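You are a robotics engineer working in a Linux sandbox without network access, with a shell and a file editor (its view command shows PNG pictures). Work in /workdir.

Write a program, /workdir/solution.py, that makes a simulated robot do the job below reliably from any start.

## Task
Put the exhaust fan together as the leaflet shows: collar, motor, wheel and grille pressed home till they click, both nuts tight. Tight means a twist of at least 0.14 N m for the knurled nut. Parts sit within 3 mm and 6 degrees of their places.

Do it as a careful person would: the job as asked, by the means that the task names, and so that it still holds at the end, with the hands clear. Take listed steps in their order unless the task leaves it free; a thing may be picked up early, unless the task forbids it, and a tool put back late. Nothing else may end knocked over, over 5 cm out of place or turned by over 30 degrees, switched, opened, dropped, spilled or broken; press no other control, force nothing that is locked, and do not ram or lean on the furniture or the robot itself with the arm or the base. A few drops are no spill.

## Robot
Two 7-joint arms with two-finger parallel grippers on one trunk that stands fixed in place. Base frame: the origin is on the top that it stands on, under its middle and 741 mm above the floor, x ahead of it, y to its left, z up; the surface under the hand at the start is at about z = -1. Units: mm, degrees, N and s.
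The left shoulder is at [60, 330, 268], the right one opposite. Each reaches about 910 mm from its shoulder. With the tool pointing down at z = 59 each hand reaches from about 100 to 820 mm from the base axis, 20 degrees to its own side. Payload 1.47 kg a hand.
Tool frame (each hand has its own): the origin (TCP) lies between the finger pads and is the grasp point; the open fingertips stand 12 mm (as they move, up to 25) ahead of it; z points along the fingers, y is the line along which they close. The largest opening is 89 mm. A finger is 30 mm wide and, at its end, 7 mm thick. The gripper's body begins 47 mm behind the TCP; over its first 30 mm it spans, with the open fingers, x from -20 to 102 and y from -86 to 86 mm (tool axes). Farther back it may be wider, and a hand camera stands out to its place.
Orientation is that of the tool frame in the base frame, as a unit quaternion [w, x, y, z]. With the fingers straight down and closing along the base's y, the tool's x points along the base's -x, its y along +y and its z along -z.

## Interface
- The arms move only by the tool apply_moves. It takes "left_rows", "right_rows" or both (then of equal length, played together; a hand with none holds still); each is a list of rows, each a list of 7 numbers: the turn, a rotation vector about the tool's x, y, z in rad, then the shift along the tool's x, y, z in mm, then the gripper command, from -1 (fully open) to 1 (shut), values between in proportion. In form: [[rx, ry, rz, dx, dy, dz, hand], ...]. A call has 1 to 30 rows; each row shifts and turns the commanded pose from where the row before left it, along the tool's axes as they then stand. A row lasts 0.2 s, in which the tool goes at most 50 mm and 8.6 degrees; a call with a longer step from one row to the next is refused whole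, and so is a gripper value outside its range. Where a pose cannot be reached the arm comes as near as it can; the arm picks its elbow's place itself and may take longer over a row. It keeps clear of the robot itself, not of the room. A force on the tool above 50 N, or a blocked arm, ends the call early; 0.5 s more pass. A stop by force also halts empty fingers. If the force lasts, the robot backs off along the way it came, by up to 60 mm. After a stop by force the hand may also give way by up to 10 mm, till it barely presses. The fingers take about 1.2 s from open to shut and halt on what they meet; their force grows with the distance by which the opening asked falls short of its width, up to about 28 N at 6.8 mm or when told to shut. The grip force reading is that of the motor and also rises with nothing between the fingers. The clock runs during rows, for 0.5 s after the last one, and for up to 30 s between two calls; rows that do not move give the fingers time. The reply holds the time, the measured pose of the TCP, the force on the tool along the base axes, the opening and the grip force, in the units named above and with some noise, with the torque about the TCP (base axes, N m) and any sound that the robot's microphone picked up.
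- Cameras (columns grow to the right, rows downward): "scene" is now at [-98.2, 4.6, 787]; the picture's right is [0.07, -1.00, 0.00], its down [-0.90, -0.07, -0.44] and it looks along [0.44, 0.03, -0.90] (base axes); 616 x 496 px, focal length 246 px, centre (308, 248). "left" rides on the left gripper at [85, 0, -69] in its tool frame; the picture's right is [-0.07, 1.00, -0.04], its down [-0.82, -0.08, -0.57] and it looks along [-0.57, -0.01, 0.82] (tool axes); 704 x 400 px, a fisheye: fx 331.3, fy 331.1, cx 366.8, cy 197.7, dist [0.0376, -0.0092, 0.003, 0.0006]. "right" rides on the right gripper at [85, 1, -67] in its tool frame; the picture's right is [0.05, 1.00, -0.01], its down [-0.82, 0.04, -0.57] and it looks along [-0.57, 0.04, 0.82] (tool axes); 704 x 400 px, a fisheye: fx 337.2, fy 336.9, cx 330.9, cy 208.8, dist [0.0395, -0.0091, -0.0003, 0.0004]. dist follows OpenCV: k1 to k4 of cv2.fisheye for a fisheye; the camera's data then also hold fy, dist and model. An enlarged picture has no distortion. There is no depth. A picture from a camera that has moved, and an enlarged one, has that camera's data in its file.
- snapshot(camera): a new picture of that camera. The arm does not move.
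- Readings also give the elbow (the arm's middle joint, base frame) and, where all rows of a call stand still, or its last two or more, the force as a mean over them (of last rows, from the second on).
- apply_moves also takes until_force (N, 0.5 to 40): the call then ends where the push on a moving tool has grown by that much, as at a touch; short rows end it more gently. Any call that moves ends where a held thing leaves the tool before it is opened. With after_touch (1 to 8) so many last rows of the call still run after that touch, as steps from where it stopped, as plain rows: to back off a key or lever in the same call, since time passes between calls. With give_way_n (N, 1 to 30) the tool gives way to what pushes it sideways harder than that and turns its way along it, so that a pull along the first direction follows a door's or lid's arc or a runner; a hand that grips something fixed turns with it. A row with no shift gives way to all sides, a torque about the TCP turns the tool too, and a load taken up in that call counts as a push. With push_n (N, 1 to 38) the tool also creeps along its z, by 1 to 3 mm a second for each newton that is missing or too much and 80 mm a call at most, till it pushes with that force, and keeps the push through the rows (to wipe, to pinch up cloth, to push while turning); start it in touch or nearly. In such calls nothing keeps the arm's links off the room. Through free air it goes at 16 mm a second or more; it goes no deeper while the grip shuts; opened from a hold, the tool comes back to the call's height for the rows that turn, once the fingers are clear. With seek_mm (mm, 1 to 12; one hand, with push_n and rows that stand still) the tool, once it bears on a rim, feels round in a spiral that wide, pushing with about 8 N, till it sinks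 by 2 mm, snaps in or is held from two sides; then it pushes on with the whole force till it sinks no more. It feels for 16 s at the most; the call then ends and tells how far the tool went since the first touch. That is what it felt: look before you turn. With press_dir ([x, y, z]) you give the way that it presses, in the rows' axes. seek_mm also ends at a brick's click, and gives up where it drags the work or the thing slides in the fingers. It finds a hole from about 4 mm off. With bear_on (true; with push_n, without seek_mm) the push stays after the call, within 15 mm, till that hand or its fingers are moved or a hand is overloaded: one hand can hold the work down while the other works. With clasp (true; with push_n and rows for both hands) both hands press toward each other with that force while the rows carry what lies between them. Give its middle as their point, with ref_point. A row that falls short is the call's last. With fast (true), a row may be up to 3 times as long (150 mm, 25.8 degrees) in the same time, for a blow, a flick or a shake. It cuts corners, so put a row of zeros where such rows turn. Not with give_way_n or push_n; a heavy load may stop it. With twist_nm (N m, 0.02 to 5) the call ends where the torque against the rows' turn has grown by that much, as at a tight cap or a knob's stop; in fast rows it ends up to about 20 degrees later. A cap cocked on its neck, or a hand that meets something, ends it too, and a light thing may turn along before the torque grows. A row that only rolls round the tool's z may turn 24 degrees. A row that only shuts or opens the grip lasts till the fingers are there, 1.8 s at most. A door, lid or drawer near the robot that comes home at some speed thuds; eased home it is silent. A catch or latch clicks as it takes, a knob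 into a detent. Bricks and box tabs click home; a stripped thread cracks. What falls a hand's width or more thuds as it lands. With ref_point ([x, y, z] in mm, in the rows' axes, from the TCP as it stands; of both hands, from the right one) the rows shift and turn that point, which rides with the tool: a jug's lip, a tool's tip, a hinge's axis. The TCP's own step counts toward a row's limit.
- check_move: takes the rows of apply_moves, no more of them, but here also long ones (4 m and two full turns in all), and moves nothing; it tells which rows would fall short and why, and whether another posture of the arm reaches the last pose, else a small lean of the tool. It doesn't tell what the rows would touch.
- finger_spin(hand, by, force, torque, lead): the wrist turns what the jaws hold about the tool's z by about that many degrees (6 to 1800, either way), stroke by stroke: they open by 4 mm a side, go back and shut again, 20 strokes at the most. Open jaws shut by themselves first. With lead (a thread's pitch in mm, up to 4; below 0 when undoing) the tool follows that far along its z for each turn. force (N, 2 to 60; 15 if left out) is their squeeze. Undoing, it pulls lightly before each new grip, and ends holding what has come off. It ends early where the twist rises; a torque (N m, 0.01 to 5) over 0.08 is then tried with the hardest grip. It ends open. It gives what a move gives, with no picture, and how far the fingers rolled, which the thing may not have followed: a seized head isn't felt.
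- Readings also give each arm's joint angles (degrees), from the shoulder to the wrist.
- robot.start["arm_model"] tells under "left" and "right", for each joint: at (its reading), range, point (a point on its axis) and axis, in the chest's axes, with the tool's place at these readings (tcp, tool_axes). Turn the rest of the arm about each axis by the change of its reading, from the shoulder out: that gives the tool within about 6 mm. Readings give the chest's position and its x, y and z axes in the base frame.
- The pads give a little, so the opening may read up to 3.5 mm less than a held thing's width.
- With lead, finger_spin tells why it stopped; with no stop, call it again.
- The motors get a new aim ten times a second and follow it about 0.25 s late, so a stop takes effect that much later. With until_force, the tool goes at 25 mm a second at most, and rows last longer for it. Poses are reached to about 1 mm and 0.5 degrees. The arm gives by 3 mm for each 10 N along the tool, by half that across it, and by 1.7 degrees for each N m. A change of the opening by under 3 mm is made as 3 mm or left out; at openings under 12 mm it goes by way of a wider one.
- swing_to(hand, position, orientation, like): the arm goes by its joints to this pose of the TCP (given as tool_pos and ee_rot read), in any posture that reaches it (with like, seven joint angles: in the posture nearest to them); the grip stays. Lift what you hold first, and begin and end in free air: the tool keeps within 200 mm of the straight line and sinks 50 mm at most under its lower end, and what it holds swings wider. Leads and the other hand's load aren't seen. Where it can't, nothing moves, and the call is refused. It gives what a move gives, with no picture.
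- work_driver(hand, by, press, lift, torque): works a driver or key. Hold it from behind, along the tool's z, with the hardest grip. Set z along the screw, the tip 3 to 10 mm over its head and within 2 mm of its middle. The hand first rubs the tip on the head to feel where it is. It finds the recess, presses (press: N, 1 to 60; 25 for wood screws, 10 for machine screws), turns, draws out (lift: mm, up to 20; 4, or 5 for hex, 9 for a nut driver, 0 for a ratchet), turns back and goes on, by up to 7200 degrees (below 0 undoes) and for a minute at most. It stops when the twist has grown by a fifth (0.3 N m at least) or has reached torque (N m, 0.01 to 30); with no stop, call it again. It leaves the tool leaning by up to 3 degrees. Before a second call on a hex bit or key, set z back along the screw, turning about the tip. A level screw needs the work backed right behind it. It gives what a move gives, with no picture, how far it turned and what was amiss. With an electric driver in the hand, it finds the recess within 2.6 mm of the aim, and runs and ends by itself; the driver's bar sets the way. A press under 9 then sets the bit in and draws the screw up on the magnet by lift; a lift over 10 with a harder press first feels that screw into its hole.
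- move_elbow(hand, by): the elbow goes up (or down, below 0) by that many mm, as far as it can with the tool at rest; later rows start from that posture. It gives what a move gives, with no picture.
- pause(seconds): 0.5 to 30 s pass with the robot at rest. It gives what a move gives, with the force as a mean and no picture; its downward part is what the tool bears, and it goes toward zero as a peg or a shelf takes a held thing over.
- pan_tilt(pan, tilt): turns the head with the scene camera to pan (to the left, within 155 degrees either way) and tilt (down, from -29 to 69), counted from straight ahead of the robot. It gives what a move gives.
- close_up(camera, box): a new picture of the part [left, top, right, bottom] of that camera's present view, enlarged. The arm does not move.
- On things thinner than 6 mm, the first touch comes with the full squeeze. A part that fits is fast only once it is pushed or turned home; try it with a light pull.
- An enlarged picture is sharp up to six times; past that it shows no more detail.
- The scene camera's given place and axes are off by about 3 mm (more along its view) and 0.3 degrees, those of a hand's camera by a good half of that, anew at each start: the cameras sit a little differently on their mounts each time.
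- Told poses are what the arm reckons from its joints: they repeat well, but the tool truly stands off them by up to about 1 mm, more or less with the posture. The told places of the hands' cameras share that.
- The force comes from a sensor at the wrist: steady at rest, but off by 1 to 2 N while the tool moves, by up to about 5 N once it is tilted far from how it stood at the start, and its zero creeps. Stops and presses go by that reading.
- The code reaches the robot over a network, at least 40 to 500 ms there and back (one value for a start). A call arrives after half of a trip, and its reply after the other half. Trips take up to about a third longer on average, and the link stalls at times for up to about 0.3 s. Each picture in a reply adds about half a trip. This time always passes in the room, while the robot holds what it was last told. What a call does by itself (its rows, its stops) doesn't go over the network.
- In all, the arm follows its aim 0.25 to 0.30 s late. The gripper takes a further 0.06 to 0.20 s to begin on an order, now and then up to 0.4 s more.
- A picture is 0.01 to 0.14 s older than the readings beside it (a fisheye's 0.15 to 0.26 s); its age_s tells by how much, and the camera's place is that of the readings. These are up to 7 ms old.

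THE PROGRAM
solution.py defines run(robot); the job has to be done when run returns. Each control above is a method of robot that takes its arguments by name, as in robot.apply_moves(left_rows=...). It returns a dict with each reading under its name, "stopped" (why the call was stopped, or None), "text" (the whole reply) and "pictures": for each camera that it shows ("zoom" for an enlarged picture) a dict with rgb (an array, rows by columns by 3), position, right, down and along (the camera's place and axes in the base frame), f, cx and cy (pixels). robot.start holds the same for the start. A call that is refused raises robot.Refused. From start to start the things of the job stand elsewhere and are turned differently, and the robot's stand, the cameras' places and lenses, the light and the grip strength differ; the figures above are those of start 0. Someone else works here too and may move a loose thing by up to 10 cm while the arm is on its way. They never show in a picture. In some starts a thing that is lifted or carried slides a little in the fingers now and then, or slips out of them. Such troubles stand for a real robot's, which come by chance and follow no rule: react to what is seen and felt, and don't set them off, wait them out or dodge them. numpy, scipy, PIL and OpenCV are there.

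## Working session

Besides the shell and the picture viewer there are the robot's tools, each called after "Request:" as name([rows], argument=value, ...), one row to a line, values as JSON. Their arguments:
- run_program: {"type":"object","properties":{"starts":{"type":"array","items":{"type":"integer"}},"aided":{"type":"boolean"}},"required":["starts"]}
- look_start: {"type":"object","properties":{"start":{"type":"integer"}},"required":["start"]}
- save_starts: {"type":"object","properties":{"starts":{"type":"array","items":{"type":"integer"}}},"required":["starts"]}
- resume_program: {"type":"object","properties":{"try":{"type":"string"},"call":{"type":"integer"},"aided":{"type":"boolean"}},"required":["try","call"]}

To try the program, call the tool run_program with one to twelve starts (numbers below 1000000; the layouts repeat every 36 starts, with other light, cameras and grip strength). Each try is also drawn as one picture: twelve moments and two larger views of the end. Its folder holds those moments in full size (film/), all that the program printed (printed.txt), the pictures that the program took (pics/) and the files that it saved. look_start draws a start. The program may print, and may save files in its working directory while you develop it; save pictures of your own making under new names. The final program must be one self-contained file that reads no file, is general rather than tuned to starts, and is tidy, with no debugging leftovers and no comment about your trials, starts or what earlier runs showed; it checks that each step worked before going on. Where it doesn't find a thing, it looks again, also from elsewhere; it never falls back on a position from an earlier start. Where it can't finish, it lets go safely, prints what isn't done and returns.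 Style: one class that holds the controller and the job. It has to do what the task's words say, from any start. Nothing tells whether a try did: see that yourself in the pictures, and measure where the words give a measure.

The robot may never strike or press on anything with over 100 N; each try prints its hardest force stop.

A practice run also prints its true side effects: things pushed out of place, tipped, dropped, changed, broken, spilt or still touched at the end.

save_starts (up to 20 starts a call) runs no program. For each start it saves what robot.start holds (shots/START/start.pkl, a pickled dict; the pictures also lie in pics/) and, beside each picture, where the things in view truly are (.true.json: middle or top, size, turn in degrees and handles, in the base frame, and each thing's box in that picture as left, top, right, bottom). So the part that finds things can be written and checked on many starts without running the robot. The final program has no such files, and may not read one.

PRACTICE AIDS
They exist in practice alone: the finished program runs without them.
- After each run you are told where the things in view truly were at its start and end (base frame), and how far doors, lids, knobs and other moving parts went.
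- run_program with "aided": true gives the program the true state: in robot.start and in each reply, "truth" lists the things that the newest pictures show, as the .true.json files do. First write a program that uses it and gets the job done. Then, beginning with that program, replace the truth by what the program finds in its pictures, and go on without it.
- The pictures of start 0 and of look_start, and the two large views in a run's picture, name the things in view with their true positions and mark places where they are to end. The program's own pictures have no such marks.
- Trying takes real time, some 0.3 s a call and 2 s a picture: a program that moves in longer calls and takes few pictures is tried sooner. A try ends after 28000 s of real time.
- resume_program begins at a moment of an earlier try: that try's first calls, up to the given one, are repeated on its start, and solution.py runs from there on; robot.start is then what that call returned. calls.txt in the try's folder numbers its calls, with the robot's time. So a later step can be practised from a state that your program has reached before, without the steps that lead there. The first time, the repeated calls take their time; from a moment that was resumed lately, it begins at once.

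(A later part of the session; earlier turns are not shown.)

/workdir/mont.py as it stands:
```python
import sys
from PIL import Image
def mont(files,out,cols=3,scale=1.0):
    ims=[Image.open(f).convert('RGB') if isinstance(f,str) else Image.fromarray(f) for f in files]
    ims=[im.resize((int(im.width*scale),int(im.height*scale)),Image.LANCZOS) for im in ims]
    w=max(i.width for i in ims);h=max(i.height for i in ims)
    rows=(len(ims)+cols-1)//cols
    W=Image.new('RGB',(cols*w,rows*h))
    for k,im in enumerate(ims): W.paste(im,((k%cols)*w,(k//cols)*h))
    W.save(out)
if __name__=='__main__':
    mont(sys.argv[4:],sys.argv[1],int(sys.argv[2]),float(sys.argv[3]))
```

```bash
cd /workdir && sed -n 530,762p src/e_job.py
```

```text
        if 'housing' not in self.measured:
            pose = fit(self.shape('housing'), pose, [view], (6, 6, 3, SURE, SURE, 2)).pose
            pose = self.right_way_round('housing', pose, [view])
        self.measure('housing', view, (pose, (2, 2, 1, SURE, SURE, 1)), (pose, (8, 8, 1, SURE, SURE, 4)))
        for name in set(self.poses) - self.measured:
            self.poses[name] = raised(self.poses[name], self.poses['housing'][2, 3] - self.table)
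        self.table = self.poses['housing'][2, 3]

    def visit_housing(self):
        """Looks at the housing from over its outlet, which shows even when it is covered."""
        hand = self.visit(apply(self.poses['housing'], (60, 0, 110)))
        self.measure_housing(hand)
        return hand

    def measure_load(self):
        """Learns how the part sits in the fingers; it may have slid between them."""
        name, hand = self.load.name, self.load.hand
        view, pads = self.look(hand, name, margin=35), self.tool(hand) @ shift(z=fingertip(self.load.width) - 8)
        guesses = [(self.poses[name], (slide, 0.2, slide, 0.2, 1.3 * slide, 0.2)) for slide in (1.5, 5, 11)]
        found = best_fit(shape_of(name), guesses, [view], frame=pads, enough=1)
        self.note('load', name, found, view)
        if found.score < 0.4:
            raise RuntimeError(f'the {name} sits askew in the fingers')
        self.poses[name], self.load.tool = found.pose, inverse(found.pose) @ self.tool(hand)

    def get_ready(self):
        """Raises the arms out of the way, and learns from their fingers how the hands' cameras sit."""
        if not len(mat_points(make_view(self.lenses['scene'], np.eye(4), []))):
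            raise RuntimeError('the robot does not stand on the mat with the parts')
        for hand in HANDS:
            views = []
            for step in (lambda: self.move(hand, raised(self.tool(hand), 100)), lambda: self.swing(hand, self.homes[hand])):
                step()
                pixels = self.pixels(hand, apply(self.tool(hand), FINGER_OUTLINE.points))
                view = self.zoom(hand, pixels.min(0) - 35, pixels.max(0) + 35)
                views.append(changed(view, pose=self.mounts[hand], robot=[]))
            found = fit(FINGER_OUTLINE, np.eye(4), views, (2.5, 2.5, 2.8, 0.15, 0.15, 0.15), frame=self.mounts[hand])
            self.note('trim', found.score, to_step(found.pose))
            if found.score > 0.5:
                self.trims[hand] = inverse(found.pose @ self.mounts[hand]) @ self.mounts[hand]

    # ------------------------------------------------------------ choosing how to take a part

    def comes_free(self, name, pose, lifted, *riders):
        """Whether the part, with those that ride on it, can go straight from one pose to the other."""
        skin, neighbours = self.shape(name).skin, self.obstacles(name, *riders) + self.stands()
        gaps = clearance(neighbours, np.linspace(apply(pose, skin), apply(lifted, skin), 8), enough=2.0)
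        return gaps.min() > gaps[0] - 1.9

    def ways_to_take(self, name, pose):
        """The hands and holds that can take the part at that pose, from above or along the fingers; the easiest first."""
        ways, choices, rises = [], holds(name, pose), self.comes_free(name, pose, raised(pose))

        def works(hold, back):
            if back is raised:
                return rises and slides_off(hold, hold.pose[2, :3])
            return slides_off(hold, -hold.tool[:3, 2]) and self.comes_free(
                name, hold.pose, back(hold.pose @ hold.tool) @ inverse(hold.tool))

        for opening in dict.fromkeys(hold.opening for hold in choices):
            limit = min((way.cost for way in ways), default=np.inf) + 5
            for hand in HANDS:
                group = [hold for hold in choices if hold.opening == opening and hold.cost < limit]
                for back in (raised, drawn_back):
                    costs = self.rate(hand, [hold.pose @ hold.tool for hold in group], opening, back, name)
                    costs = [cost if np.isfinite(cost) and works(hold, back) else np.inf for hold, cost in zip(group, costs)]
                    ways += [changed(hold, hand=hand, back=back, cost=hold.cost + cost)
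                             for hold, cost in zip(group, costs) if np.isfinite(cost)]
                    group = [hold for hold, cost in zip(group, costs) if cost > 4]
        return sorted(ways, key=lambda way: way.cost)

    def best_place(self, way, poses, lift):
        """Of poses for the held part, the one that the hand reaches most easily from above."""
        costs = self.rate(way.hand, poses @ way.tool, min(way.width + 7, FULL_OPENING),
                          lambda tools: raised(tools, lift), way.name)
        while np.isfinite(costs.min()) and not slides_off(way, poses[np.argmin(costs), 2, :3]):
            costs[np.argmin(costs)] = np.inf
        return SimpleNamespace(cost=costs.min(), pose=poses[np.argmin(costs)])

    def open_places(self, name):
        """The poses in the housing's frame at which the part counts as fitted."""
        return np.concatenate([shift(*place) @ likenesses(shape_of(name), 30)
                               for place in SEATS[name].places if place not in self.fitted.values()])

    def best_seat(self, way):
        """The part's easiest place for that hold, and how far above it the hand has to let go."""
        place, housing = SEATS[way.name], self.poses['housing']
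        for height in np.arange(place.loose, max(place.entry - 25, place.loose + 1), 15):
            best = self.best_place(way, raised(housing @ self.open_places(way.name), height), place.clear - height)
            if np.isfinite(best.cost):
                break
        return SimpleNamespace(cost=1.5 * best.cost + height / 15, height=height,
                               pose=inverse(housing) @ raised(best.pose, -height))

    def direct_ways(self, ways, known):
        """The ways with the cost of fitting the part added; known keeps those costs by hand and kind of hold."""
        for way in ways:
            if (way.hand, way.kind) not in known:
                known[way.hand, way.kind] = self.best_seat(way).cost
        return [changed(way, cost=way.cost + known[way.hand, way.kind]) for way in ways]

    def free_spots(self, name, hand):
        """Free places on the mat that this hand and the one nearest to the housing reach well, the best first."""
        radius, spots = shape_of(name).radius, self.mat_spots(20)
        spots = spots[self.inside_mat(spots) > 0.7 * radius + 20]
        room = clearance(self.obstacles(name) + self.stands(), spots[:, None], enough=300.0) - radius
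        goal = self.poses.get('housing', self.poses[name])[:3, 3]
        shoulders = self.arms[hand].shoulder, min((arm.shoulder for arm in self.arms.values()), key=lambda s: norm(s - goal))
        costs = ((norm(spots - self.poses[name][:3, 3]) + norm(spots - goal)) / 700
                 + 6 * np.maximum(0, 1 - room / 80) ** 2 + 2 * np.maximum(0, 1 - self.inside_mat(spots) / 250) ** 2
                 + sum(weight * ((norm(spots[:, :2] - shoulder[:2]) - 430) / 200) ** 4
                       for weight, shoulder in zip((1, 0.5), shoulders)))
        return spread_out(spots, np.where(room > 8, costs, np.inf), 100)

    def relay_way(self, name, ways, known):
        """A way to take the part, with targets: poses on the mat from which it is easier to go on."""
        part, options = shape_of(name), []
        upright = part.rests[0] if name != 'flap' else None
        for rank, hand, rest in itertools.product(range(5), HANDS, part.rests[name == 'flap':]):
            if rank > 1 and cheapest(options) or options and cheapest(options).cost < 3 + 3 * rank:
                break
            gain = lean(self.poses[name][:3, 2]) - lean(rest[:3, 2])
            suited = {way.kind: way for way in ways[::-1] if way.hand == hand and can_rest(way, rest)}
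            spot = next(itertools.islice(self.free_spots(name, hand), rank, None), None) if suited else None
            if spot is None or lean(rest[:3, 2]) > 100:
                continue
            twins = likenesses(part, 30) if rest is upright else np.eye(4)[None]
            for yaw in range(0, 360 // len(twins), 30):
                targets = shift(*spot) @ turn('z', yaw) @ rest @ twins
                option = cheapest(changed(way, targets=targets, cost=way.cost + self.best_place(way, targets, 70).cost)
                                  for way in sorted(suited.values(), key=lambda way: way.cost)[:5])
                if option:
                    onward = self.ways_to_take(name, targets[0])
                    righting = [changed(way, cost=way.cost + (10 if can_rest(way, upright) else 25)) for way in onward
                                if upright is not None and rest is not upright and (gain > 60 or can_rest(way, upright))]
                    if then := cheapest(self.direct_ways(onward, known) + righting):
                        options.append(changed(option, cost=option.cost + then.cost))
        return cheapest(options)

    def plan(self, name):
        """How to take the part, with targets where it first has to be put down; None if there is no way."""
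        place = apply(self.seating(name).pose, shape_of(name).points)
        around = [body for body in self.obstacles(name) + self.stands() if body[1] is not self.poses['housing']]
        if clearance(around, place[None])[0] < 5:
            return None
        ways, known = self.ways_to_take(name, self.poses[name]), {}
        direct = cheapest(changed(way, targets=None) for way in self.direct_ways(ways, known))
        if direct and direct.cost < ways[0].cost + 6:
            return direct
        relay = self.relay_way(name, ways, known)
        return relay if not direct or relay and relay.cost + 3 < direct.cost else direct

    def would_help(self, thing, pose, choose):
        """Whether choose() would find a way with the thing at that pose."""
        before, self.poses[thing], way = self.poses[thing], pose, None
        with contextlib.suppress(RuntimeError):
            way = choose()
        self.poses[thing] = before
        return way is not None

    # ------------------------------------------------------------ handling parts

    def pick(self, way):
        name, hand = way.name, way.hand
        self.poses[name] = way.pose
        self.travel(hand, way.back(way.pose @ way.tool), then=way.pose @ way.tool, opening=way.opening)
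        view = self.look(hand, name, margin=45)
        self.measure(name, view, *((way.pose, spread) for spread in (flat(5, 4), flat(12, 10), (5, 5, 4, 4, 4, 4))))
        self.poses[name] = self.right_way_round(name, self.poses[name], [view])
        if apart(way.pose, self.poses[name])[1] > 45:
            raise RuntimeError(f'the {name} lies another way round')
        tool = self.poses[name] @ way.tool
        short = self.move(hand, way.back(tool, 55), tool, until_force=6)
        if short > 3:
            self.misses.append((hand, tool))
            raise RuntimeError(f'the fingers did not get to the {name}')
        if not holding(self.grip(hand, 0), way) or self.width(hand) > way.width + 2.5:
            self.misses.append((hand, tool))
            self.grip(hand, way.opening)
            self.lose(name, 'was not between the fingers')
        self.load, self.heard = changed(way, tries=0), ''
        self.move(hand, way.back(tool), stride=10)

    def let_go(self, opening):
        hand, self.load = self.load.hand, None
        self.grip(hand, opening)
        self.move(hand, raised(self.tool(hand), 80), stride=12)

    def put_down(self, poses):
        """Sets the held part on the mat, at whichever of the poses is easiest."""
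        name, hand, best = self.load.name, self.load.hand, self.best_place(self.load, poses, 70)
        if not np.isfinite(best.cost):
            return False
        self.travel(hand, raised(best.pose @ self.load.tool, 50), then=best.pose @ self.load.tool)
        with contextlib.suppress(RuntimeError):
            self.measure_load()
        if self.load:
            down = best.pose @ self.load.tool
            self.move(hand, raised(down, 35), raised(down, -6), stride=4, until_force=3)
            self.let_go(self.load.opening)
            self.poses[name] = best.pose
        return True

    def set_aside(self):
        """Frees the hand by putting its part down anywhere, in any way that it can lie."""
        name, hand = self.load.name, self.load.hand
        rests = [rest for rest in shape_of(name).rests if can_rest(self.load, rest)] or shape_of(name).rests
        for spot in itertools.islice(self.free_spots(name, hand), 8):
            if self.put_down(np.array([shift(*spot) @ turn('z', yaw) @ rest for rest in rests for yaw in range(0, 360, 30)])):
                return
        raise RuntimeError(f'there is no room to put the {name} down')

    def pusher(self, wall):
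        """The hand and tool for pushing the housing away from a wall, whose frame has x outward.

        The fingers bear on that wall, or else on the plate's handle or the inside of the wall opposite.
        """
        spots = shift(122, 0, 82), shift(42, 0, 105) if 'plate' in self.fitted else shift(-50, 0, 86)
        return self.best_hand([wall @ spot @ turn('y', tilt) @ turn('z', yaw) @ turn('y', 180 + pitch) @ shift(z=-fingertip(0))
                               for spot in spots for tilt in (0, -15) for yaw in (90, 270) for pitch in (0, -30, 30)], 0)

    def shove_housing(self, wall, distance):
        """Pushes the housing along the mat with the shut fingers."""
        best = self.pusher(wall)
        self.travel(best.hand, raised(best.tool), then=best.tool, opening=0)
        if self.move(best.hand, best.tool, until_force=6) > 3:
            self.misses.append((best.hand, best.tool))
            raise RuntimeError('the fingers did not get to the housing')
        self.move(best.hand, shift(*-(distance + 16) * wall[:3, 0]) @ best.tool, until_force=20)
        self.move(best.hand, *(shift(*12 * wall[:3, 0] + up * UP) @ self.tool(best.hand) for up in (0, 80)))
        self.forget('housing')
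        self.survey('housing')
        self.visit_housing()
```

```bash
cd /workdir && ./lg 039_start94 220 | grep -v "cpu" | tail -70; ls runs/039_start94 | grep -v "^o" | tail -30
```

```text
 search plate 0.21/1.00 [460.19 250.76 97.54] d
 search plate 0.10/1.00 [426.58 149.46 94.93] d
 search plate 0.39/1.00 [367. 125.77 85.69] d
 search plate 0.14/1.00 [276.2 294.16 101.08] d
 search plate 0.11/1.00 [355.5 382.9 85.21] d
 search plate 0.06/1.00 [364.61 369.19 90.93] d
 search plate 0.08/1.00 [341.16 255.67 104.79] d
 search plate 0.17/1.00 [279.15 252.97 102.06] d
 search plate 0.18/1.00 [550.64 273.81 42.98] d
 search plate 0.09/1.00 [382.58 331.88 91.31] d
 search plate 0.11/1.00 [320.78 249.19 98.79] d
 search plate 0.29/1.00 [544.86 281.4 128. ] d
 search plate 0.19/1.00 [611.67 314.56 87.74] d
 search plate 0.22/1.00 [489.51 276.96 42.69] d
 search plate 0.19/1.00 [254.34 211.51 91.88] d
 search plate 0.23/1.00 [315.17 175.2 91.39] d
 search plate 0.11/1.00 [306.56 296.97 96.07] d
 search plate 0.21/1.00 [443.6 281.64 88.98] d
 search plate 0.15/0.95 [670.9 313.58 94.06] d
 search plate 0.17/1.00 [596.97 263.76 23.67] d
 search plate 0.29/1.00 [250.37 235.55 76.7 ] d
 search plate 0.13/0.90 [391.99 133.15 81.7 ] d
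 search plate 0.13/1.00 [417.72 328.54 83.65] d
 search plate 0.06/1.00 [482.13 94.18 92.12] d
 search plate 0.12/1.00 [493.41 222.93 118.71] d
 search plate 0.10/1.00 [526.3 162.4 99.33] d
 search plate 0.06/1.00 [429.99 181.67 89.9 ] d
 search plate 0.07/1.00 [498.65 124.22 82.97] d
 search plate 0.12/1.00 [490.84 92.09 98.37] d
 search plate 0.12/1.00 [422.4 161.3 99.38] d
 search plate 0.10/1.00 [518.9 182.98 79.53] d
 search plate 0.05/1.00 [611.39 263.93 39.9 ] d
 search plate 0.05/1.00 [455.34 169.47 107.8 ] d
 search plate 0.10/1.00 [411.15 188.26 78.2 ] d
 search plate 0.00/0.00 [367.23 124.21 88.13] d
 search plate 0.14/1.00 [ 135.18 -273.14 93.94] d
 search plate 0.24/1.00 [ -67.85 -278.74 105. ] d
 search plate 0.07/1.00 [ 104.93 -245.71 86.52] d
 search plate 0.17/1.00 [ 88.05 -136.03 72.66] d
 search plate 0.21/1.00 [ 125.63 -140.78 121.98] d
 search plate 0.18/1.00 [ -34.6 -228.79 91.69] d
 search plate 0.15/1.00 [ -24.56 -155.94 71.43] d
 search plate 0.16/1.00 [ 42.22 -119.48 109.88] d
 search plate 0.12/1.00 [ 61.17 -111.28 80.13] d
 search plate 0.02/1.00 [ 180.49 -107.91 119.69] d
 search plate 0.10/1.00 [ 151.54 -105.89 103.84] d
 search plate 0.04/1.00 [ 161.01 -105.86 26.97] d
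 search plate 0.06/1.00 [ 116.34 -111.52 93.69] d
 search plate 0.06/1.00 [ 132.27 -136.68 33.82] d
 search plate 0.00/0.00 [367.23 124.21 88.13] d
 search plate 0.09/0.55 [ 730.81 -486.76 115.23] d
 search plate 0.48/1.00 [ 610.86 -341.56 75.57] d
 search plate 0.67/1.00 [ 807.76 -177.82 96.6 ] d
 search plate 0.28/0.92 [ 569.98 -295.15 90.6 ] d
 search plate 0.24/1.00 [ 608.16 -278.37 89.76] d
 search plate 0.25/1.00 [ 816.03 -153.34 57.64] d
 search plate 0.28/1.00 [ 882.05 -181.88 88.7 ] d
 search plate 0.25/1.00 [ 787.67 -216.17 103.45] d
 search plate 0.31/1.00 [816.42 -83.7 79.17] d
 search plate 0.11/1.00 [ 839.64 -153.4 68.57] d
 search plate 0.40/1.00 [830.12 -95.3 80.95] d
 search plate 0.42/1.00 [ 848.13 -108.13 102.42] d
 search plate 0.14/1.00 [ 850.81 -270.31 100.47] d
 search plate 0.23/1.00 [ 769.09 -217.29 86.69] d
 search plate 0.22/1.00 [ 761.69 -170.35 98.85] d
 search plate 0.16/1.00 [724.52 -82.31 112.59] d
 search plate 0.08/0.99 [ 907.27 -283.28 96.97] d
495 969.6 apply r [800.4,-170.4,171.0] F[0.4,0.1,1.0] w0.0/22.7 uf3
496 970.7 apply r [800.5,-170.1,165.5] F[0.5,0.0,0.9] w0.0/22.3 uf3
 TROUBLE the plate lay where no hand could get at it
calls.txt
film
film.png
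log.txt
pics
printed.txt
solution.py
state_008_collar_0.pkl
state_063_flap_0.pkl
state_096_motor_0.pkl
state_141_wheel_0.pkl
state_189_plate_0.pkl
state_211_plate_1.pkl
state_294_plate_2.pkl
state_349_plate_3.pkl
state_385_plate_4.pkl
state_442_plate_5.pkl
```

```bash
cd /workdir && ./lg 039_start94 200 | grep -v "cpu" | awk '/PLAN plate/{f=1} f' | grep -v "search plate 0\.[0-3]" | head -90; ./lg 039_start94 200 | grep "search plate" | grep "\[ *36[5-9]" | head -40
```

```text
 PLAN plate right 13.4 (6, np.int64(0)) 0.5 False
 measure plate 0.81/0.96 [ 281.71 -133.08 -8.91] d [ 4.53 -4.51 0.05 -0.02 0.03 0.38] o035_plate.jpg
 load plate 0.81/0.78 [367.59 124.5 115.89] d [ 0.24 -0.49 -5.16 -0.08 0.06 0.15] o036_plate.jpg
 search housing 0.69/0.40 [363.17 119.91 -8.87] d [ 2.87 -5.31 0.01 0.08 0.02 -0.13]
 RAISED in apply_moves the plate slipped out of the fingers 304.4 [366.5 124.2 152.6] the held thing left the tool; the commanded pose is now the measured one
 TROUBLE the plate slipped out of the fingers
== state 211 plate_1
 search plate 0.40/1.00 [324.73 296.67 106.3 ] d
 search plate 0.47/1.00 [ -68.64 -155.03 87.95] d
 search plate 0.43/0.97 [ 855.91 -121.94 88.5 ] d
 search plate 0.40/1.00 [ 856.61 -122.37 93.93] d
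 search plate 0.48/1.00 [366.21 124.65 86.63] d
 search plate 0.48/1.00 [366.19 124.69 86.58] d
 search plate 0.45/1.00 [358.66 155.48 111.39] d
 search plate 0.47/1.00 [362.1 152.09 117.31] d
 search plate 0.42/1.00 [313.55 139.33 69.03] d
 search plate 0.41/1.00 [321.25 139.19 117.73] d
 search plate 0.48/1.00 [368.61 154.25 122.14] d
 search plate 0.46/1.00 [367.41 124.94 85.27] d
 search plate 0.65/0.04 [365.76 123.9 87.03] d
 search plate 0.51/1.00 [ 403.13 -317.12 87.72] d
 PLAN plate right 39.4 (20, np.int64(0)) 5.9 False
 measure plate 0.31/0.89 [ 406.92 -315.95 87.72] d [ 0.6 -3.64 1.45 0.8 -0.04 -0.4 ] o037_plate.jpg
 TROUBLE the plate is no longer where it was
== state 294 plate_2
 search plate 0.58/0.82 [365.74 125.05 85.35] d
 search plate 0.44/0.94 [ 451.76 -461.96 103.34] d
 search plate 0.43/1.00 [366.21 125.32 85.02] d
 search plate 0.58/1.00 [452.78 312.82 65.67] d
 search plate 0.42/1.00 [365.58 125.72 85.91] d
 search plate 0.45/1.00 [366.81 125.35 85.04] d
 search plate 0.44/1.00 [246.55 246.16 85.2 ] d
 search plate 0.41/1.00 [367.35 125.45 85.9 ] d
 search plate 0.41/1.00 [598.73 287.45 102.78] d
346 637.2 apply l [452.0,303.8,148.7] F[-0.2,0.3,0.5] w0.0/22.1 uf3
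347 638.6 apply l [451.8,303.5,140.8] F[-0.4,0.5,0.6] w0.0/23.4 uf3
 TROUBLE the plate lay where no hand could get at it
== state 349 plate_3
 search plate 0.56/0.98 [365.74 124.18 83.53] d
 search plate 0.68/0.94 [337.03 366.1 84.07] d
 PLAN plate right 13.4 (3, np.int64(0)) 8.0 False
 measure plate 0.19/0.97 [347.49 363.36 84.08] d [10.72 0.35 1.39 -0.06 -0.1 0.04] o038_plate.jpg
 TROUBLE the plate is no longer where it was
== state 385 plate_4
 search plate 0.46/1.00 [366.68 124.98 84.68] d
 search plate 0.40/1.00 [154.32 170.11 79.57] d
 search plate 0.43/0.99 [366.41 125.57 84.64] d
 search plate 0.42/1.00 [325.27 296.84 111.91] d
 search plate 0.78/1.00 [ 612.94 -339.58 77.66] d
439 832.5 apply r [611.5,-349.7,167.5] F[0.1,0.5,0.5] w0.0/22.7 uf3
440 833.7 apply r [611.9,-349.9,161.3] F[0.3,0.4,0.2] w0.0/22.4 uf3
 TROUBLE the plate lay where no hand could get at it
== state 442 plate_5
 search plate 0.42/0.09 [367.43 123.47 97.52] d
 search plate 0.51/0.97 [464.54 346.47 103.38] d
 search plate 0.48/1.00 [ 610.86 -341.56 75.57] d
 search plate 0.67/1.00 [ 807.76 -177.82 96.6 ] d
 search plate 0.40/1.00 [830.12 -95.3 80.95] d
 search plate 0.42/1.00 [ 848.13 -108.13 102.42] d
495 969.6 apply r [800.4,-170.4,171.0] F[0.4,0.1,1.0] w0.0/22.7 uf3
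496 970.7 apply r [800.5,-170.1,165.5] F[0.5,0.0,0.9] w0.0/22.3 uf3
 TROUBLE the plate lay where no hand could get at it
 search plate 0.38/1.00 [367.85 126.04 87.64] d
 search plate 0.30/1.00 [366.21 125.36 94.08] d
 search plate 0.39/1.00 [367.87 126.69 86.63] d
 search plate 0.07/1.00 [368.19 367.12 93.71] d
 search plate 0.00/0.00 [367.23 124.21 88.13] d
 search plate 0.00/0.00 [367.23 124.21 88.13] d
 search plate 0.00/0.00 [367.23 124.21 88.13] d
 search plate 0.48/1.00 [366.21 124.65 86.63] d
 search plate 0.48/1.00 [366.19 124.69 86.58] d
 search plate 0.48/1.00 [368.61 154.25 122.14] d
 search plate 0.46/1.00 [367.41 124.94 85.27] d
 search plate 0.65/0.04 [365.76 123.9 87.03] d
 search plate 0.58/0.82 [365.74 125.05 85.35] d
 search plate 0.43/1.00 [366.21 125.32 85.02] d
 search plate 0.23/1.00 [368.76 127.96 80.01] d
 search plate 0.42/1.00 [365.58 125.72 85.91] d
 search plate 0.45/1.00 [366.81 125.35 85.04] d
 search plate 0.28/1.00 [366.45 119.04 78.78] d
 search plate 0.03/0.08 [367.46 126.32 77.8 ] d
 search plate 0.41/1.00 [367.35 125.45 85.9 ] d
 search plate 0.56/0.98 [365.74 124.18 83.53] d
 search plate 0.28/1.00 [366.96 120.15 79.77] d
 search plate 0.38/1.00 [367.32 125.9 86.39] d
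 search plate 0.21/1.00 [367.33 121.73 89.31] d
 search plate 0.27/1.00 [366.24 125.31 86.97] d
 search plate 0.46/1.00 [366.68 124.98 84.68] d
 search plate 0.35/1.00 [366.72 125.19 84.92] d
 search plate 0.19/1.00 [367.37 242.33 104.68] d
 search plate 0.38/1.00 [367.48 125.92 87.34] d
 search plate 0.27/1.00 [365.65 125.26 89.78] d
 search plate 0.38/1.00 [366.58 125.73 84.9 ] d
 search plate 0.43/0.99 [366.41 125.57 84.64] d
 search plate 0.00/0.00 [367.23 124.21 88.13] d
 search plate 0.00/0.00 [367.23 124.21 88.13] d
 search plate 0.42/0.09 [367.43 123.47 97.52] d
 search plate 0.39/1.00 [367.74 126.13 87.05] d
 search plate 0.26/1.00 [365.53 125.04 92.28] d
 search plate 0.23/1.00 [368.14 122.59 90.21] d
 search plate 0.13/1.00 [367.22 110.72 101.14] d
 search plate 0.39/1.00 [367. 125.77 85.69] d
```

```bash
cd /workdir && cat src/c_vision.py | sed -n 1,390p
```

```text
# ---------------------------------------------------------------- pictures

SURE = 0.05
MAT_LENGTH, MAT_WIDTH = 1200, 840


def camera_pose(picture):
    pose = shift(*picture['position'])
    pose[:3, :3] = Rotation.from_matrix(np.array([picture[k] for k in ('right', 'down', 'along')]).T).as_matrix()
    return pose


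def lens_pixels(lens, points):
    """Where points, given in a camera's own axes, lie in its plain picture."""
    sideways = np.maximum(norm(points[:, :2]), 1e-9)
    angle = np.minimum(np.arctan2(sideways, points[:, 2]), 1.3)
    if lens.get('model') == 'fisheye':
        radius = angle * np.polyval([*lens['dist'][::-1], 1], angle ** 2)
    else:
        radius = np.tan(angle)
    return np.array([lens['cx'], lens['cy']]) + lens['f'] * points[:, :2] * (radius / sideways)[:, None]


def slopes(image):
    return [cv2.Sobel(image, cv2.CV_32F, *order, scale=1 / 8) for order in ((1, 0), (0, 1))]


def edge_field(dx, dy, faint):
    """Edge directions as doubled-angle vectors, of length near 1 on edges well above the faint level."""
    xx, yy, xy = (np.einsum('ijk,ijk->ij', a, b) for a, b in ((dx, dx), (dy, dy), (dx, dy)))
    strongest = cv2.dilate(xx + yy, np.ones((3, 3), np.uint8))
    return np.dstack([xx - yy, 2 * xy]) / (strongest + np.float32(faint ** 2))[..., None]


def doubled(normals):
    return np.stack([normals[..., 0] ** 2 - normals[..., 1] ** 2, 2 * normals[..., 0] * normals[..., 1]], -1)


def make_view(picture, mount, robot_bodies):
    """An undistorted picture, made ready for matching."""
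    image = cv2.GaussianBlur(16 * np.sqrt(picture['rgb'].astype(np.float32) + 20), (0, 0), 0.9)
    dx, dy = slopes(image)
    faint = max(2.5 * float(np.median(np.hypot(norm(dx[::4, ::4]), norm(dy[::4, ::4])))), 1.2)
    return SimpleNamespace(rgb=picture['rgb'], image=image, dx=dx, dy=dy, faint=min(faint, 4.0),
                           field=edge_field(dx, dy, 1.5 * min(faint, 4.0)), pose=camera_pose(picture) @ mount,
                           f=picture['f'], centre=np.array([picture['cx'], picture['cy']]) - 0.5,
                           size=np.array(image.shape[1::-1]), robot=robot_bodies)


def project(view, points):
    local = apply(inverse(view.pose), points)
    return view.centre + view.f * local[..., :2] / np.maximum(local[..., 2:], 1.0)


def in_frame(view, pixels, border=3):
    return ((pixels >= border) & (pixels <= view.size - 1 - border)).all(-1)


def sample(image, pixels):
    return cv2.remap(image, pixels.astype(np.float32), None, cv2.INTER_LINEAR, borderMode=cv2.BORDER_REPLICATE)


def in_sight(points, eye, bodies):
    """Which points the eye sees past the bodies, each of them (solids, pose)."""
    seen = np.ones(len(points), bool)
    for solids, pose in bodies if len(points) else ():
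        back = inverse(pose)
        seen[seen] = ~hidden(solids, apply(back, points[seen]), apply(back, eye))
    return seen


def facing_edges(part, eye):
    """The edge points and directions that the part turns to an eye, which is given in the part's frame."""
    rims, rims_along = outlines(part.solids, eye, part.spacing)
    points, along = np.r_[part.points, rims], np.r_[part.along, rims_along]
    facing = ~hidden(part.solids, points, eye) & (norm(np.cross(along, eye - points)) > 0.15 * norm(eye - points))
    return points[facing], along[facing]


def seen_edges(part, pose, view, others):
    """The part's edge points and directions that the view can show, and their share of those facing it."""
    points, along = facing_edges(part, apply(inverse(pose), view.pose[:3, 3]))
    placed = apply(pose, points)
    seen = in_frame(view, project(view, placed))
    seen[seen] = in_sight(placed[seen], view.pose[:3, 3], [*view.robot, *others])
    return points[seen], along[seen], seen.mean()


def edge_pixels(view, pose, frame, points, along):
    """Pixels and normals of edge points, and how the pixels move with a step of the frame."""
    placed = apply(pose, points)
    pixels = project(view, placed)
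    tangents = project(view, apply(pose, points + 0.1 * along)) - pixels
    normals = tangents[:, ::-1] * [1, -1] / np.maximum(norm(tangents), 1e-9)[:, None]
    axes = frame[:3, :3].T
    motions = [*axes, *(np.radians(np.cross(axis, placed - frame[:3, 3])) for axis in axes)]
    return pixels, normals, np.stack([project(view, placed + 0.01 * m) - pixels for m in motions], -1) * 100


def unexplained(view, known):
    """The view without its soft shadows and the edges that the known things, each (part, pose), account for."""
    keep, directions = np.ones((*view.size[::-1], 1), np.float32), view.field / (norm(view.field)[..., None] + 1e-9)
    around = np.mgrid[-4:5, -4:5].reshape(2, -1).T
    for part, pose in known:
        points, along, _ = seen_edges(part, pose, view, ())
        if len(points):
            pixels, normals, _ = edge_pixels(view, pose, pose, points, along)
            columns, rows = np.moveaxis(np.clip(pixels.round().astype(int)[:, None] + around, 0, view.size - 1), -1, 0)
            alike = (directions[rows, columns] * doubled(normals)[:, None]).sum(-1) > 0.93
            keep[rows[alike], columns[alike]] = 0
    sharpness = norm(np.dstack([view.dx, view.dy])) / (norm(np.dstack(slopes(cv2.GaussianBlur(view.image, (0, 0), 3)))) + 0.3)
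    sharp = np.clip(sharpness - 1.1, 0, 1)[..., None]
    return changed(view, field=keep * sharp * view.field, dx=keep * view.dx, dy=keep * view.dy)


def edge_offsets(view, pixels, normals, width):
    """How far along the normals the picture's edges lie, and how sure each is, from 0 to 1."""
    steps = np.arange(-int(2.5 * width) - 2, int(2.5 * width) + 3)
    grid = pixels[:, None] + steps[:, None] * normals[:, None]
    dx, dy = sample(view.dx, grid), sample(view.dy, grid)
    nx, ny = normals.T[:, :, None, None]
    across, lengthwise = norm(dx * nx + dy * ny), norm(dx * ny - dy * nx)[:, 1:-1]
    before, here, after = across[:, :-2], across[:, 1:-1], across[:, 2:]
    peak = (here > before) & (here >= after) & (here > 1.8 * lengthwise)
    offsets = steps[1:-1] + peak * 0.5 * (before - after) / np.minimum(before - 2 * here + after, -1e-6)
    weights = peak * here ** 4 / (here ** 4 + view.faint ** 4) * np.exp(-0.5 * (offsets / width) ** 2)
    return (weights ** 2 * offsets).sum(1) / ((weights ** 2).sum(1) + 1e-12), weights.max(1)


def fit(part, pose, views, spread, others=(), frame=None):
    """Lays the part's edges onto the pictures' edges.

    spread says how far off the pose may be, along and about the frame's axes. The result holds the
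    pose, the share of the part in view (seen) and the share of that which met an edge (score).
    """
    frame = shift(*apply(pose, part.middle)) if frame is None else frame
    local, spread, step = inverse(frame) @ pose, np.asarray(spread, float), np.zeros(6)
    random = np.random.default_rng(0)
    views = [view for view in views if in_frame(view, project(view, apply(pose, part.skin))).any()]

    def sightings():
        found = [(view, view.f / max(apply(inverse(view.pose) @ pose, part.middle)[2], 50),
                  *seen_edges(part, frame @ from_step(step) @ local, view, others)) for view in views]
        return [entry for entry in found if len(entry[2]) >= 12]

    shown = sightings()
    if not shown:
        return SimpleNamespace(pose=pose, score=0.0, seen=0.0)
    stride = max(1, sum(len(entry[2]) for entry in shown) // 200)
    rough = [(view, scale, *edge_pixels(view, pose, frame, points[::stride], along[::stride]))
             for view, scale, points, along, _ in shown]
    effect = np.sqrt(np.concatenate([(motion ** 2).sum(1) / scale ** 2 for _, scale, _, _, motion in rough]).mean(0))
    trials = np.r_[[step], random.uniform(-2, 2, (2000, 6)) * spread]
    for blur in np.geomspace(max(0.4 * (spread * effect).max(), 0.8), 0.5, 5):
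        merit = 0.0
        for view, scale, pixels, normals, motion in rough:
            size = 2 * max(1, round(blur * scale)) + 1
            field = cv2.blur(cv2.blur(view.field, (size, size)), (size, size))
            moved = pixels + (trials @ motion.reshape(-1, 6).T).reshape(len(trials), -1, 2)
            merit = merit + np.einsum('tnk,nk->t', sample(field, moved), doubled(normals))
        best = trials[np.argsort(-merit)[:25]]
        jitter = random.normal(size=(1000, 6)) * np.minimum(0.7 * blur / (effect + 1e-6), 0.5 * spread)
        trials = np.r_[best, np.clip(np.repeat(best, 40, 0) + jitter, -2.2 * spread, 2.2 * spread)]
    step = best[0]
    for widths in ((1.2, 0.8, 0.6), (0.5, 0.4, 0.3, 0.3, 0.45)):
        shown = sightings()
        if not shown:
            return SimpleNamespace(pose=pose, score=0.0, seen=0.0)
        for width in widths:
            now = frame @ from_step(step)
            firmness, pull, sure = np.diag(spread ** -2), -step / spread ** 2, []
            for view, scale, points, along, _ in shown:
                pixels, normals, motion = edge_pixels(view, now @ local, now, points, along)
                window = max(width * scale, 0.6 + 1.2 * width)
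                offsets, weights = edge_offsets(view, pixels, normals, window)
                rows = np.einsum('nk,nkj->nj', normals, motion) / (2 * window)
                firmness = firmness + rows.T @ (rows * weights[:, None])
                pull = pull + rows.T @ (weights * offsets) / (2 * window)
                sure.append(weights)
            step = step + np.linalg.solve(firmness, pull)
    return SimpleNamespace(pose=frame @ from_step(step) @ local, score=float(np.concatenate(sure).mean()),
                           seen=min(1.0, sum(entry[4] for entry in shown)))


def best_fit(part, guesses, views, others=(), frame=None, enough=0.7):
    """Fits from one guess (pose, spread) after another till one scores enough; a later one has to be clearly better."""
    best = None
    for pose, spread in guesses:
        found = fit(part, pose, views, spread, others, frame)
        if best is None or found.score > best.score + 0.2 * (1 - max(best.score, 0.7)):
            best = found
        if best.score > enough:
            break
    return best


def flat(shifted, turned):
    """The spread of a thing that lies level at a known height."""
    return shifted, shifted, SURE, SURE, SURE, turned


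def evidence(part, pose, views, others):
    """How many of the part's edge points the views bear out, less a share of those that they don't."""
    total = 0.0
    for view in views:
        points, along, _ = seen_edges(part, pose, view, others)
        if len(points):
            pixels, normals, _ = edge_pixels(view, pose, pose, points, along)
            total += (edge_offsets(view, pixels, normals, 1.5)[1] - 0.3).sum()
    return total


def ribbing(pose, height, views):
    """How strongly the side of a nut shows ribs at that height."""
    total = 0.0
    for view in views:
        angles = np.radians(heading(apply(inverse(pose), view.pose[:3, 3])) + np.arange(-42, 43, 3))
        ring = apply(pose, np.c_[11.6 * np.cos(angles), 11.6 * np.sin(angles), np.full(len(angles), height)])
        rings = project(view, ring + np.linspace(-0.6, 0.6, 5)[:, None, None] * pose[:3, 2])
        total += norm(np.diff(sample(view.image, rings).mean(0), 2, axis=0)).mean()
    return total


def tones(view):
    """Log brightness and log red-to-blue ratio of each pixel, counted from those of the blue mat."""
    if not hasattr(view, 'tones'):
        logs = np.log(cv2.blur(view.rgb, (3, 3)).astype(np.float32) + 10)
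        both = np.dstack([logs.mean(2), logs[..., 0] - logs[..., 2]])
        some = both[::8, ::8].reshape(-1, 2)
        view.tones = both - np.median(some[some[:, 1] <= np.percentile(some[:, 1], 20)], axis=0)
    return view.tones


def coloured(part, values):
    light, warmth = np.moveaxis(values, -1, 0)
    return (part.light[0] < light) & (light < part.light[1]) & (part.warmth[0] < warmth) & (warmth < part.warmth[1])


def colour_share(part, pose, views, others=()):
    """How much of the part's face has the part's colour in the views."""
    middle = apply(pose, part.middle)
    points, values = middle + 0.85 * (apply(pose, part.skin) - middle), [np.zeros((0, 2))]
    for view in views:
        shown = points[in_frame(view, project(view, points))]
        shown = shown[in_sight(shown, view.pose[:3, 3], others and [*view.robot, *others])]
        if len(shown):
            values.append(sample(tones(view), project(view, shown)[None])[0])
    values = np.concatenate(values)
    return coloured(part, values).sum() / max(len(values), 10) * (values[:, 1] > part.warmest).any()


def mat_points(view):
    """Points of the table's plane at which the view shows the blue mat that the robot stands on."""
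    ticks = np.arange(-1400.0, 1400.0, 10.0)
    grid = np.stack(np.meshgrid(ticks, ticks, [0.0]), -1)[:, :, 0]
    pixels = project(view, grid)
    shown = in_frame(view, pixels)
    light, warmth = np.moveaxis(sample(tones(view), pixels), -1, 0)
    near = norm(grid) < 350
    bluest = near & (warmth <= np.percentile(warmth[near], 25))
    unlike = np.maximum(np.abs(warmth - np.median(warmth[bluest])), np.abs(light - np.median(light[bluest])) / 3.6)
    found = []
    for tolerance in (0.11, 0.14, 0.17, 0.2):
        patches = cv2.morphologyEx((shown & (unlike < tolerance)).astype(np.uint8), cv2.MORPH_OPEN, np.ones((5, 5), np.uint8))
        _, labels, sizes, _ = cv2.connectedComponentsWithStats(patches)
        patches[sizes[labels, cv2.CC_STAT_AREA] < 200] = 0
        groups = cv2.connectedComponents(cv2.dilate(patches, np.ones((31, 31), np.uint8)))[1]
        points = grid[(patches > 0) & (groups == np.median(groups[bluest]))][:, :2].astype(np.float32)
        if len(found) and (np.sort(cv2.minAreaRect(points)[1]) > np.add((MAT_WIDTH, MAT_LENGTH), 30)).any():
            break
        found = points
    return found


def make_plan(views, table, low, high, cell=1.25):
    """The edges of views that were all taken from one place, as seen from above on the table's plane."""
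    eye = views[0].pose[:3, 3]
    grid = np.stack(np.meshgrid(np.arange(low[0], high[0], cell), np.arange(low[1], high[1], cell), [table]), -1)
    field = np.zeros((*grid.shape[:2], 2), np.float32)
    for view in views:
        pixels = project(view, grid[:, :, 0])
        covered = in_frame(view, pixels)
        coarser = max(cell * view.f / (eye[2] - table), 1.0)
        image = cv2.GaussianBlur(view.image, (0, 0), 0.35 * coarser)
        field[covered] = edge_field(*slopes(sample(image, pixels)), 1.5 * view.faint * np.sqrt(coarser))[covered]
    return SimpleNamespace(views=views, field=field, eye=eye, table=table, low=np.array(low, float),
                           high=np.array(high, float), cell=cell)


def blank_out(plan, points):
    """Takes the edges of a known thing, given by points on its skin, out of the plan."""
    rays = points - plan.eye
    cells = (plan.eye[:2] + rays[:, :2] * (plan.table - plan.eye[2]) / np.minimum(rays[:, 2:], -1) - plan.low) / plan.cell
    cv2.fillConvexPoly(plan.field, cv2.convexHull(np.clip(cells, -9000, 9000).astype(np.int32)), 0)


def likely_poses(part, rest, plan, count=150):
    """The poses on the table at which the part's level edges meet the plan's edges best."""
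    points, along = apply(rest, part.points), part.along @ rest[:3, :3].T
    eyes = [apply(inverse(rest) @ turn('z', a), [400, 0, 800]) for a in range(20, 360, 90)]
    use = (np.abs(along[:, 2]) < 0.1) & (sum(~hidden(part.solids, part.points, eye) for eye in eyes) >= 3)
    points, directions = points[use], -doubled(along[use, :2])
    levels = np.round(points[:, 2] / 8)
    extent = norm(points[:, :2]).max()
    cell = float(np.clip(extent / 18, 1.5, 7))
    half = int(extent / cell) + 2
    size = tuple(int(n) for n in (plan.high - plan.low) / cell)
    smooth = cv2.GaussianBlur(plan.field, (0, 0), 0.6 * cell / plan.cell)
    layers = []
    for level in np.unique(levels):
        if np.mean(levels == level) > 0.04:
            grow = (plan.eye[2] - plan.table) / (plan.eye[2] - plan.table - points[levels == level, 2].mean())
            corner = plan.eye[:2] + grow * (plan.low - half * cell - plan.eye[:2]) - plan.low
            layers.append((levels == level, cv2.warpAffine(
                smooth, np.c_[np.eye(2) * grow * cell, corner] / plan.cell, (size[0] + 2 * half, size[1] + 2 * half),
                flags=cv2.INTER_LINEAR | cv2.WARP_INVERSE_MAP)))
    repeat = part.repeat if rest[2, 2] > 0.99 else 360
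    best, best_yaw = np.full(size[::-1], -np.inf, np.float32), np.zeros(size[::-1], np.float32)
    for yaw in np.linspace(0, repeat, int(np.radians(repeat) * extent / (1.8 * cell)) + 1, endpoint=False):
        column, row = np.round(apply(turn('z', yaw), points)[:, :2] / cell).astype(int).T + half
        turned = directions @ turn('z', 2 * yaw)[:2, :2].T
        merit = 0.0
        for chosen, layer in layers:
            pattern = np.zeros((2 * half + 1, 2 * half + 1, 2), np.float32)
            np.add.at(pattern, (row[chosen], column[chosen]), turned[chosen])
            merit = merit + cv2.matchTemplate(layer, pattern, cv2.TM_CCORR)
        best_yaw[merit > best] = yaw
        best = np.maximum(best, merit)
    rows, columns = np.nonzero((best == cv2.dilate(best, np.ones((7, 7), np.uint8))) & (best > 0.03 * len(points)))
    order = np.argsort(-best[rows, columns])[:count]
    return [shift(*(plan.low + cell * np.array([c, r])), plan.table) @ turn('z', best_yaw[r, c]) @ rest
            for r, c in zip(rows[order], columns[order])]


CELLS = 12


@functools.cache
def aspects(name):
    """Turns of a part from all sides, each with the pattern of edges that it then shows to an eye on the z axis."""
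    part, turns, patterns = shape_of(name), [], []
    rolls = np.array([turn('z', roll) for roll in range(0, 360, 12)])
    for slant in range(0, 181, 12):
        for spin in np.linspace(0, part.repeat, int(part.repeat / 13 * np.sin(np.radians(slant))) + 1, endpoint=False):
            facing = turn('y', slant) @ turn('z', spin) @ shift(*-part.middle)
            points, along = facing_edges(part, apply(inverse(facing), (0, 0, 550)))
            placed, ways = carried(rolls @ facing, points), carried(rolls @ facing, along + part.middle)[..., :2]
            cells = np.round(placed[..., :2] / (1 - placed[..., 2:] / 550) / part.radius * (CELLS - 1)).astype(int) + CELLS
            pattern = np.zeros((len(rolls), 2 * CELLS + 1, 2 * CELLS + 1, 2), np.float32)
            np.add.at(pattern, (np.arange(len(rolls))[:, None], cells[..., 1], cells[..., 0]),
                      doubled(ways[..., ::-1]) / (norm(ways)[..., None] + 0.05))
            turns.append(rolls @ facing)
            patterns.append(pattern.reshape(len(rolls), -1) / norm(pattern.reshape(len(rolls), -1))[:, None])
    return np.concatenate(turns), np.concatenate(patterns)


def tumbled_poses(name, view, middles):
    """Poses of any turn near the given middles, with how well the view's edges around the part's colour bear them out."""
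    part, eye = shape_of(name), view.pose[:3, 3]
    middles = middles[in_frame(view, project(view, middles))]
    if not len(middles):
        return []
    scale, cell = view.f / np.median(norm(middles - eye)), part.radius / (CELLS - 1)

    def disc(diameter):
        return cv2.getStructuringElement(cv2.MORPH_ELLIPSE, (2 * int(diameter * scale / 2) + 1,) * 2)

    mask = cv2.morphologyEx(coloured(part, tones(view)).astype(np.uint8), cv2.MORPH_OPEN, disc(0 if name == 'grille' else 6))
    cover = cv2.blur(mask.astype(np.float32), disc(part.radius).shape)
    middles = middles[cover[tuple(project(view, middles).astype(int).T[::-1])] > 0.3]
    middles = middles[in_sight(middles, eye, view.robot)]
    field = cv2.GaussianBlur(view.field * cv2.dilate(mask, disc(5))[..., None], (0, 0), 0.7 * cell * scale)
    ticks = cell * np.arange(-CELLS, CELLS + 1)
    grid, (turns, patterns), found = np.stack(np.meshgrid(ticks, ticks, [0.0]), -1).reshape(-1, 3), aspects(name), []
    for first in range(0, len(middles), 500):
        frames = np.tile(np.eye(4), (len(middles[first:first + 500]), 1, 1))
        frames[:, :3, 3] = middles[first:first + 500]
        toward = unit(eye - frames[:, :3, 3])
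        right = unit(view.pose[:3, 0] - toward * (toward @ view.pose[:3, 0])[:, None])
        frames[:, :3, :3] = np.stack([right, np.cross(toward, right), toward], -1)
        merits = sample(field, project(view, carried(frames, grid))).reshape(len(frames), -1) @ patterns.T
        found += zip(merits.max(1), frames @ turns[merits.argmax(1)], frames)
    return found
```

```bash
cd /workdir && cat dev/pics.py dev/offline.py dev/ed.py; cat dev/t17.py | head -40; sed -n 205,240p runs/039_start94/calls.txt | cut -c1-140; ls runs/039_start94/pics | sed -n 150,200p | tr '\n' ' '
```

```text
from dev.offline import *
import re,os
def shots(run,pattern):
    """(tag, raw view, logged xyz, line) for logged overlays"""
    fs=sorted(glob.glob(f'{run}/pics/*zoom.png')); cache=f'{run}/thumbs.npy'
    th=lambda f: np.array(Image.open(f).convert('RGB').resize((16,16),Image.BOX),float)
    T=np.load(cache) if os.path.exists(cache) else np.array([th(f) for f in fs]); np.save(cache,T)
    for l in open(f'{run}/log.txt'):
        m=re.search(pattern+r'.*?\[(.*?)\].* (o\d+_\w+\.jpg)',l)
        if m:
            k=np.abs(T-th(f'{run}/{m[2]}')).sum((1,2,3)).argmin()
            yield m[2],make_view(load(fs[k]),np.eye(4),[]),np.array(m[1].split(),float),l
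import sys,json,glob,pickle,time
sys.path.insert(0,'/workdir')
exec(compile(''.join(open(f).read() for f in sorted(glob.glob('/workdir/src/[a-e]_*.py'))),'/workdir/dev/lib.py','exec'))
open('/workdir/dev/lib.py','w').write(''.join(open(f).read() for f in sorted(glob.glob('/workdir/src/[a-e]_*.py'))))
from PIL import Image
from mont import mont
np.set_printoptions(precision=2,suppress=True,linewidth=200)
def load(f):
    p=json.load(open(f.replace('.png','.json'))); p['rgb']=np.array(Image.open(f).convert('RGB')); return p
TN={'fan housing':'housing','duct collar':'collar','damper flap':'flap','slotted block':'block','fan motor':'motor','blower wheel':'wheel','inlet plate':'plate','knurled nut':'nut','fan grille':'grille','leaflet':'leaflet'}
def truth_poses(tr):
    P={};k=0
    table=min(t['foot_top_z'][0] for t in tr if t['name'] in TN)
    for t in tr:
        n=TN.get(t['name'])
        if not n: continue
        if n=='nut': k+=1; n=f'nut {k}'
        b=shift(*t['centre'][:2],table)@turn('z',t['yaw']); s=shape_of(n)
        P[n]=b@{'housing':shift(-4),'collar':turn('z',180)@SHAPES['collar'].rests[1],'leaflet':shift(0,-22)@SHAPES['leaflet'].rests[1],'flap':shift(z=8)}.get(n,np.eye(4))
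    if 'flap' in P: P['block']=P['flap']@shift(z=-8)
    return P,table
def fake(n):
    st=pickle.load(open(f'/workdir/shots/{n}/start.pkl','rb'))
    job=FanAssembly(SimpleNamespace(start=st))
    tr=list(json.load(open(f'/workdir/shots/{n}/pics/000_scene.true.json')).values())[1]
    job.mat=mat_points(make_view(st['pictures']['scene'],np.eye(4),[]))
    job.state=dict(st)
    for h in HANDS:
        job.state[h+'_joint angles']=job.homes[h]; T=forward(job.arms[h],job.homes[h][None])[0][0]
        job.state[h+'_tool_pos']=T[:3,3]; job.state[h+'_ee_rot']=Rotation.from_matrix(T[:3,:3]).as_quat(scalar_first=True)
    return job,*truth_poses(tr)
def draw(view,items,k=1,others=()):
    im=cv2.resize(view.rgb,None,fx=k,fy=k,interpolation=cv2.INTER_CUBIC)
    for part,pose in items:
        pts,_,_=seen_edges(part,pose,view,others)
        for u,v in (project(view,apply(pose,pts))+.5)*k-.5: 
            im[int(round(v)),int(round(u))]=(0,255,0)
    return im
def restore(f):
    job=FanAssembly.__new__(FanAssembly); job.__dict__.update(pickle.load(open(f,'rb'))); [vars(a).setdefault('turned',0.) for a in job.arms.values()]; return job
def setq(job,h,q,w=None):
    q=np.array(q,float); job.state[h+'_joint angles']=q; T=forward(job.arms[h],q[None])[0][0]
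    job.state[h+'_tool_pos']=T[:3,3]; job.state[h+'_ee_rot']=Rotation.from_matrix(T[:3,:3]).as_quat(scalar_first=True)
    job.arms[h].turned=q[0]+q[2]
    if w: job.state[h+'_gripper_width']=w
import re
def sub(path, old, new, count=1):
    s=open(path).read()
    assert s.count(old)>=1, ('missing', old[:80])
    assert count!=1 or s.count(old)==1, ('ambiguous', old[:80])
    open(path,'w').write(s.replace(old,new))
def method(name, text, path='/workdir/src/e_job.py'):
    """replace a method / function by name (text may hold several or none)"""
    s=open(path).read()
    m=re.search(r'^( *)def '+name+r'\(', s, re.M); assert m, name
    ind=m.group(1); rest=s[m.end():]
    e=re.search(r'\n\n+(?= {0,%d}\S)'%len(ind), rest)
    end=m.end()+(e.start() if e else len(rest.rstrip('\n')))
    text=text.strip('\n')
    if not text: s=s[:m.start()]+s[m.end()+e.end():]
    else: s=s[:m.start()]+text+s[end:]
    open(path,'w').write(s)
J='/workdir/src/e_job.py'; V='/workdir/src/c_vision.py'; A='/workdir/src/d_arm.py'; B='/workdir/src/b_parts.py'; G='/workdir/src/a_geometry.py'
from dev.loads import *
for name in sys.argv[1:]:
  n=0
  for r in sorted(glob.glob('runs/03[68]_start*')):
    for t,v,P,pads,w in loads(r,name):
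        F=[fit(shape_of(name),P,[v],(s,.2,s,.2,1.3*s,.2),(),pads) for s in (1.5,5,11)]; n+=1
        if max(f.score for f in F)>F[0].score+0.2*(1-max(.7,F[0].score)) or F[0].score<.55:
            print(name,r[5:].replace('start',''),t[:4],w,*[f"{f.score:.2f}{to_step(inverse(pads)@f.pose@inverse(P)@pads)[[0,2,4]].round().astype(int)}" for f in F])
  print(name,n)
205 300.6 s swing_to
206 301.7 s pause
207 301.7 s close_up
208 303.1 s pause
209 303.1 s close_up
210 304.4 s apply_moves
211 308.0 s apply_moves
212 309.7 s swing_to
213 312.0 s swing_to
214 312.1 s close_up
215 312.2 s close_up
216 312.3 s close_up
217 312.4 s close_up
218 312.5 s close_up
219 312.6 s close_up
220 316.5 s pause
221 316.6 s close_up
222 318.7 s pause
223 318.8 s close_up
224 320.0 s close_up
225 320.1 s close_up
226 320.2 s close_up
227 320.3 s close_up
228 320.5 s close_up
229 320.6 s close_up
230 324.6 s swing_to
231 325.6 s pause
232 325.7 s close_up
233 327.7 s swing_to
234 328.7 s pause
235 328.8 s close_up
236 345.4 s swing_to
237 346.4 s pause
238 346.5 s close_up
239 347.6 s swing_to
240 348.7 s pause
231_zoom.png 239_zoom.json 239_zoom.png 241_zoom.json 241_zoom.png 247_zoom.json 247_zoom.png 248_zoom.json 248_zoom.png 249_zoom.json 249_zoom.png 250_zoom.json 250_zoom.png 251_zoom.json 251_zoom.png 252_zoom.json 252_zoom.png 254_zoom.json 254_zoom.png 256_zoom.json 256_zoom.png 257_zoom.json 257_zoom.png 258_zoom.json 258_zoom.png 259_zoom.json 259_zoom.png 260_zoom.json 260_zoom.png 261_zoom.json 261_zoom.png 262_zoom.json 262_zoom.png 265_zoom.json 265_zoom.png 269_zoom.json 269_zoom.png 273_zoom.json 273_zoom.png 276_zoom.json 276_zoom.png 282_zoom.json 282_zoom.png 285_zoom.json 285_zoom.png 289_zoom.json 289_zoom.png 292_zoom.json 292_zoom.png 296_zoom.json 296_zoom.png 
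```

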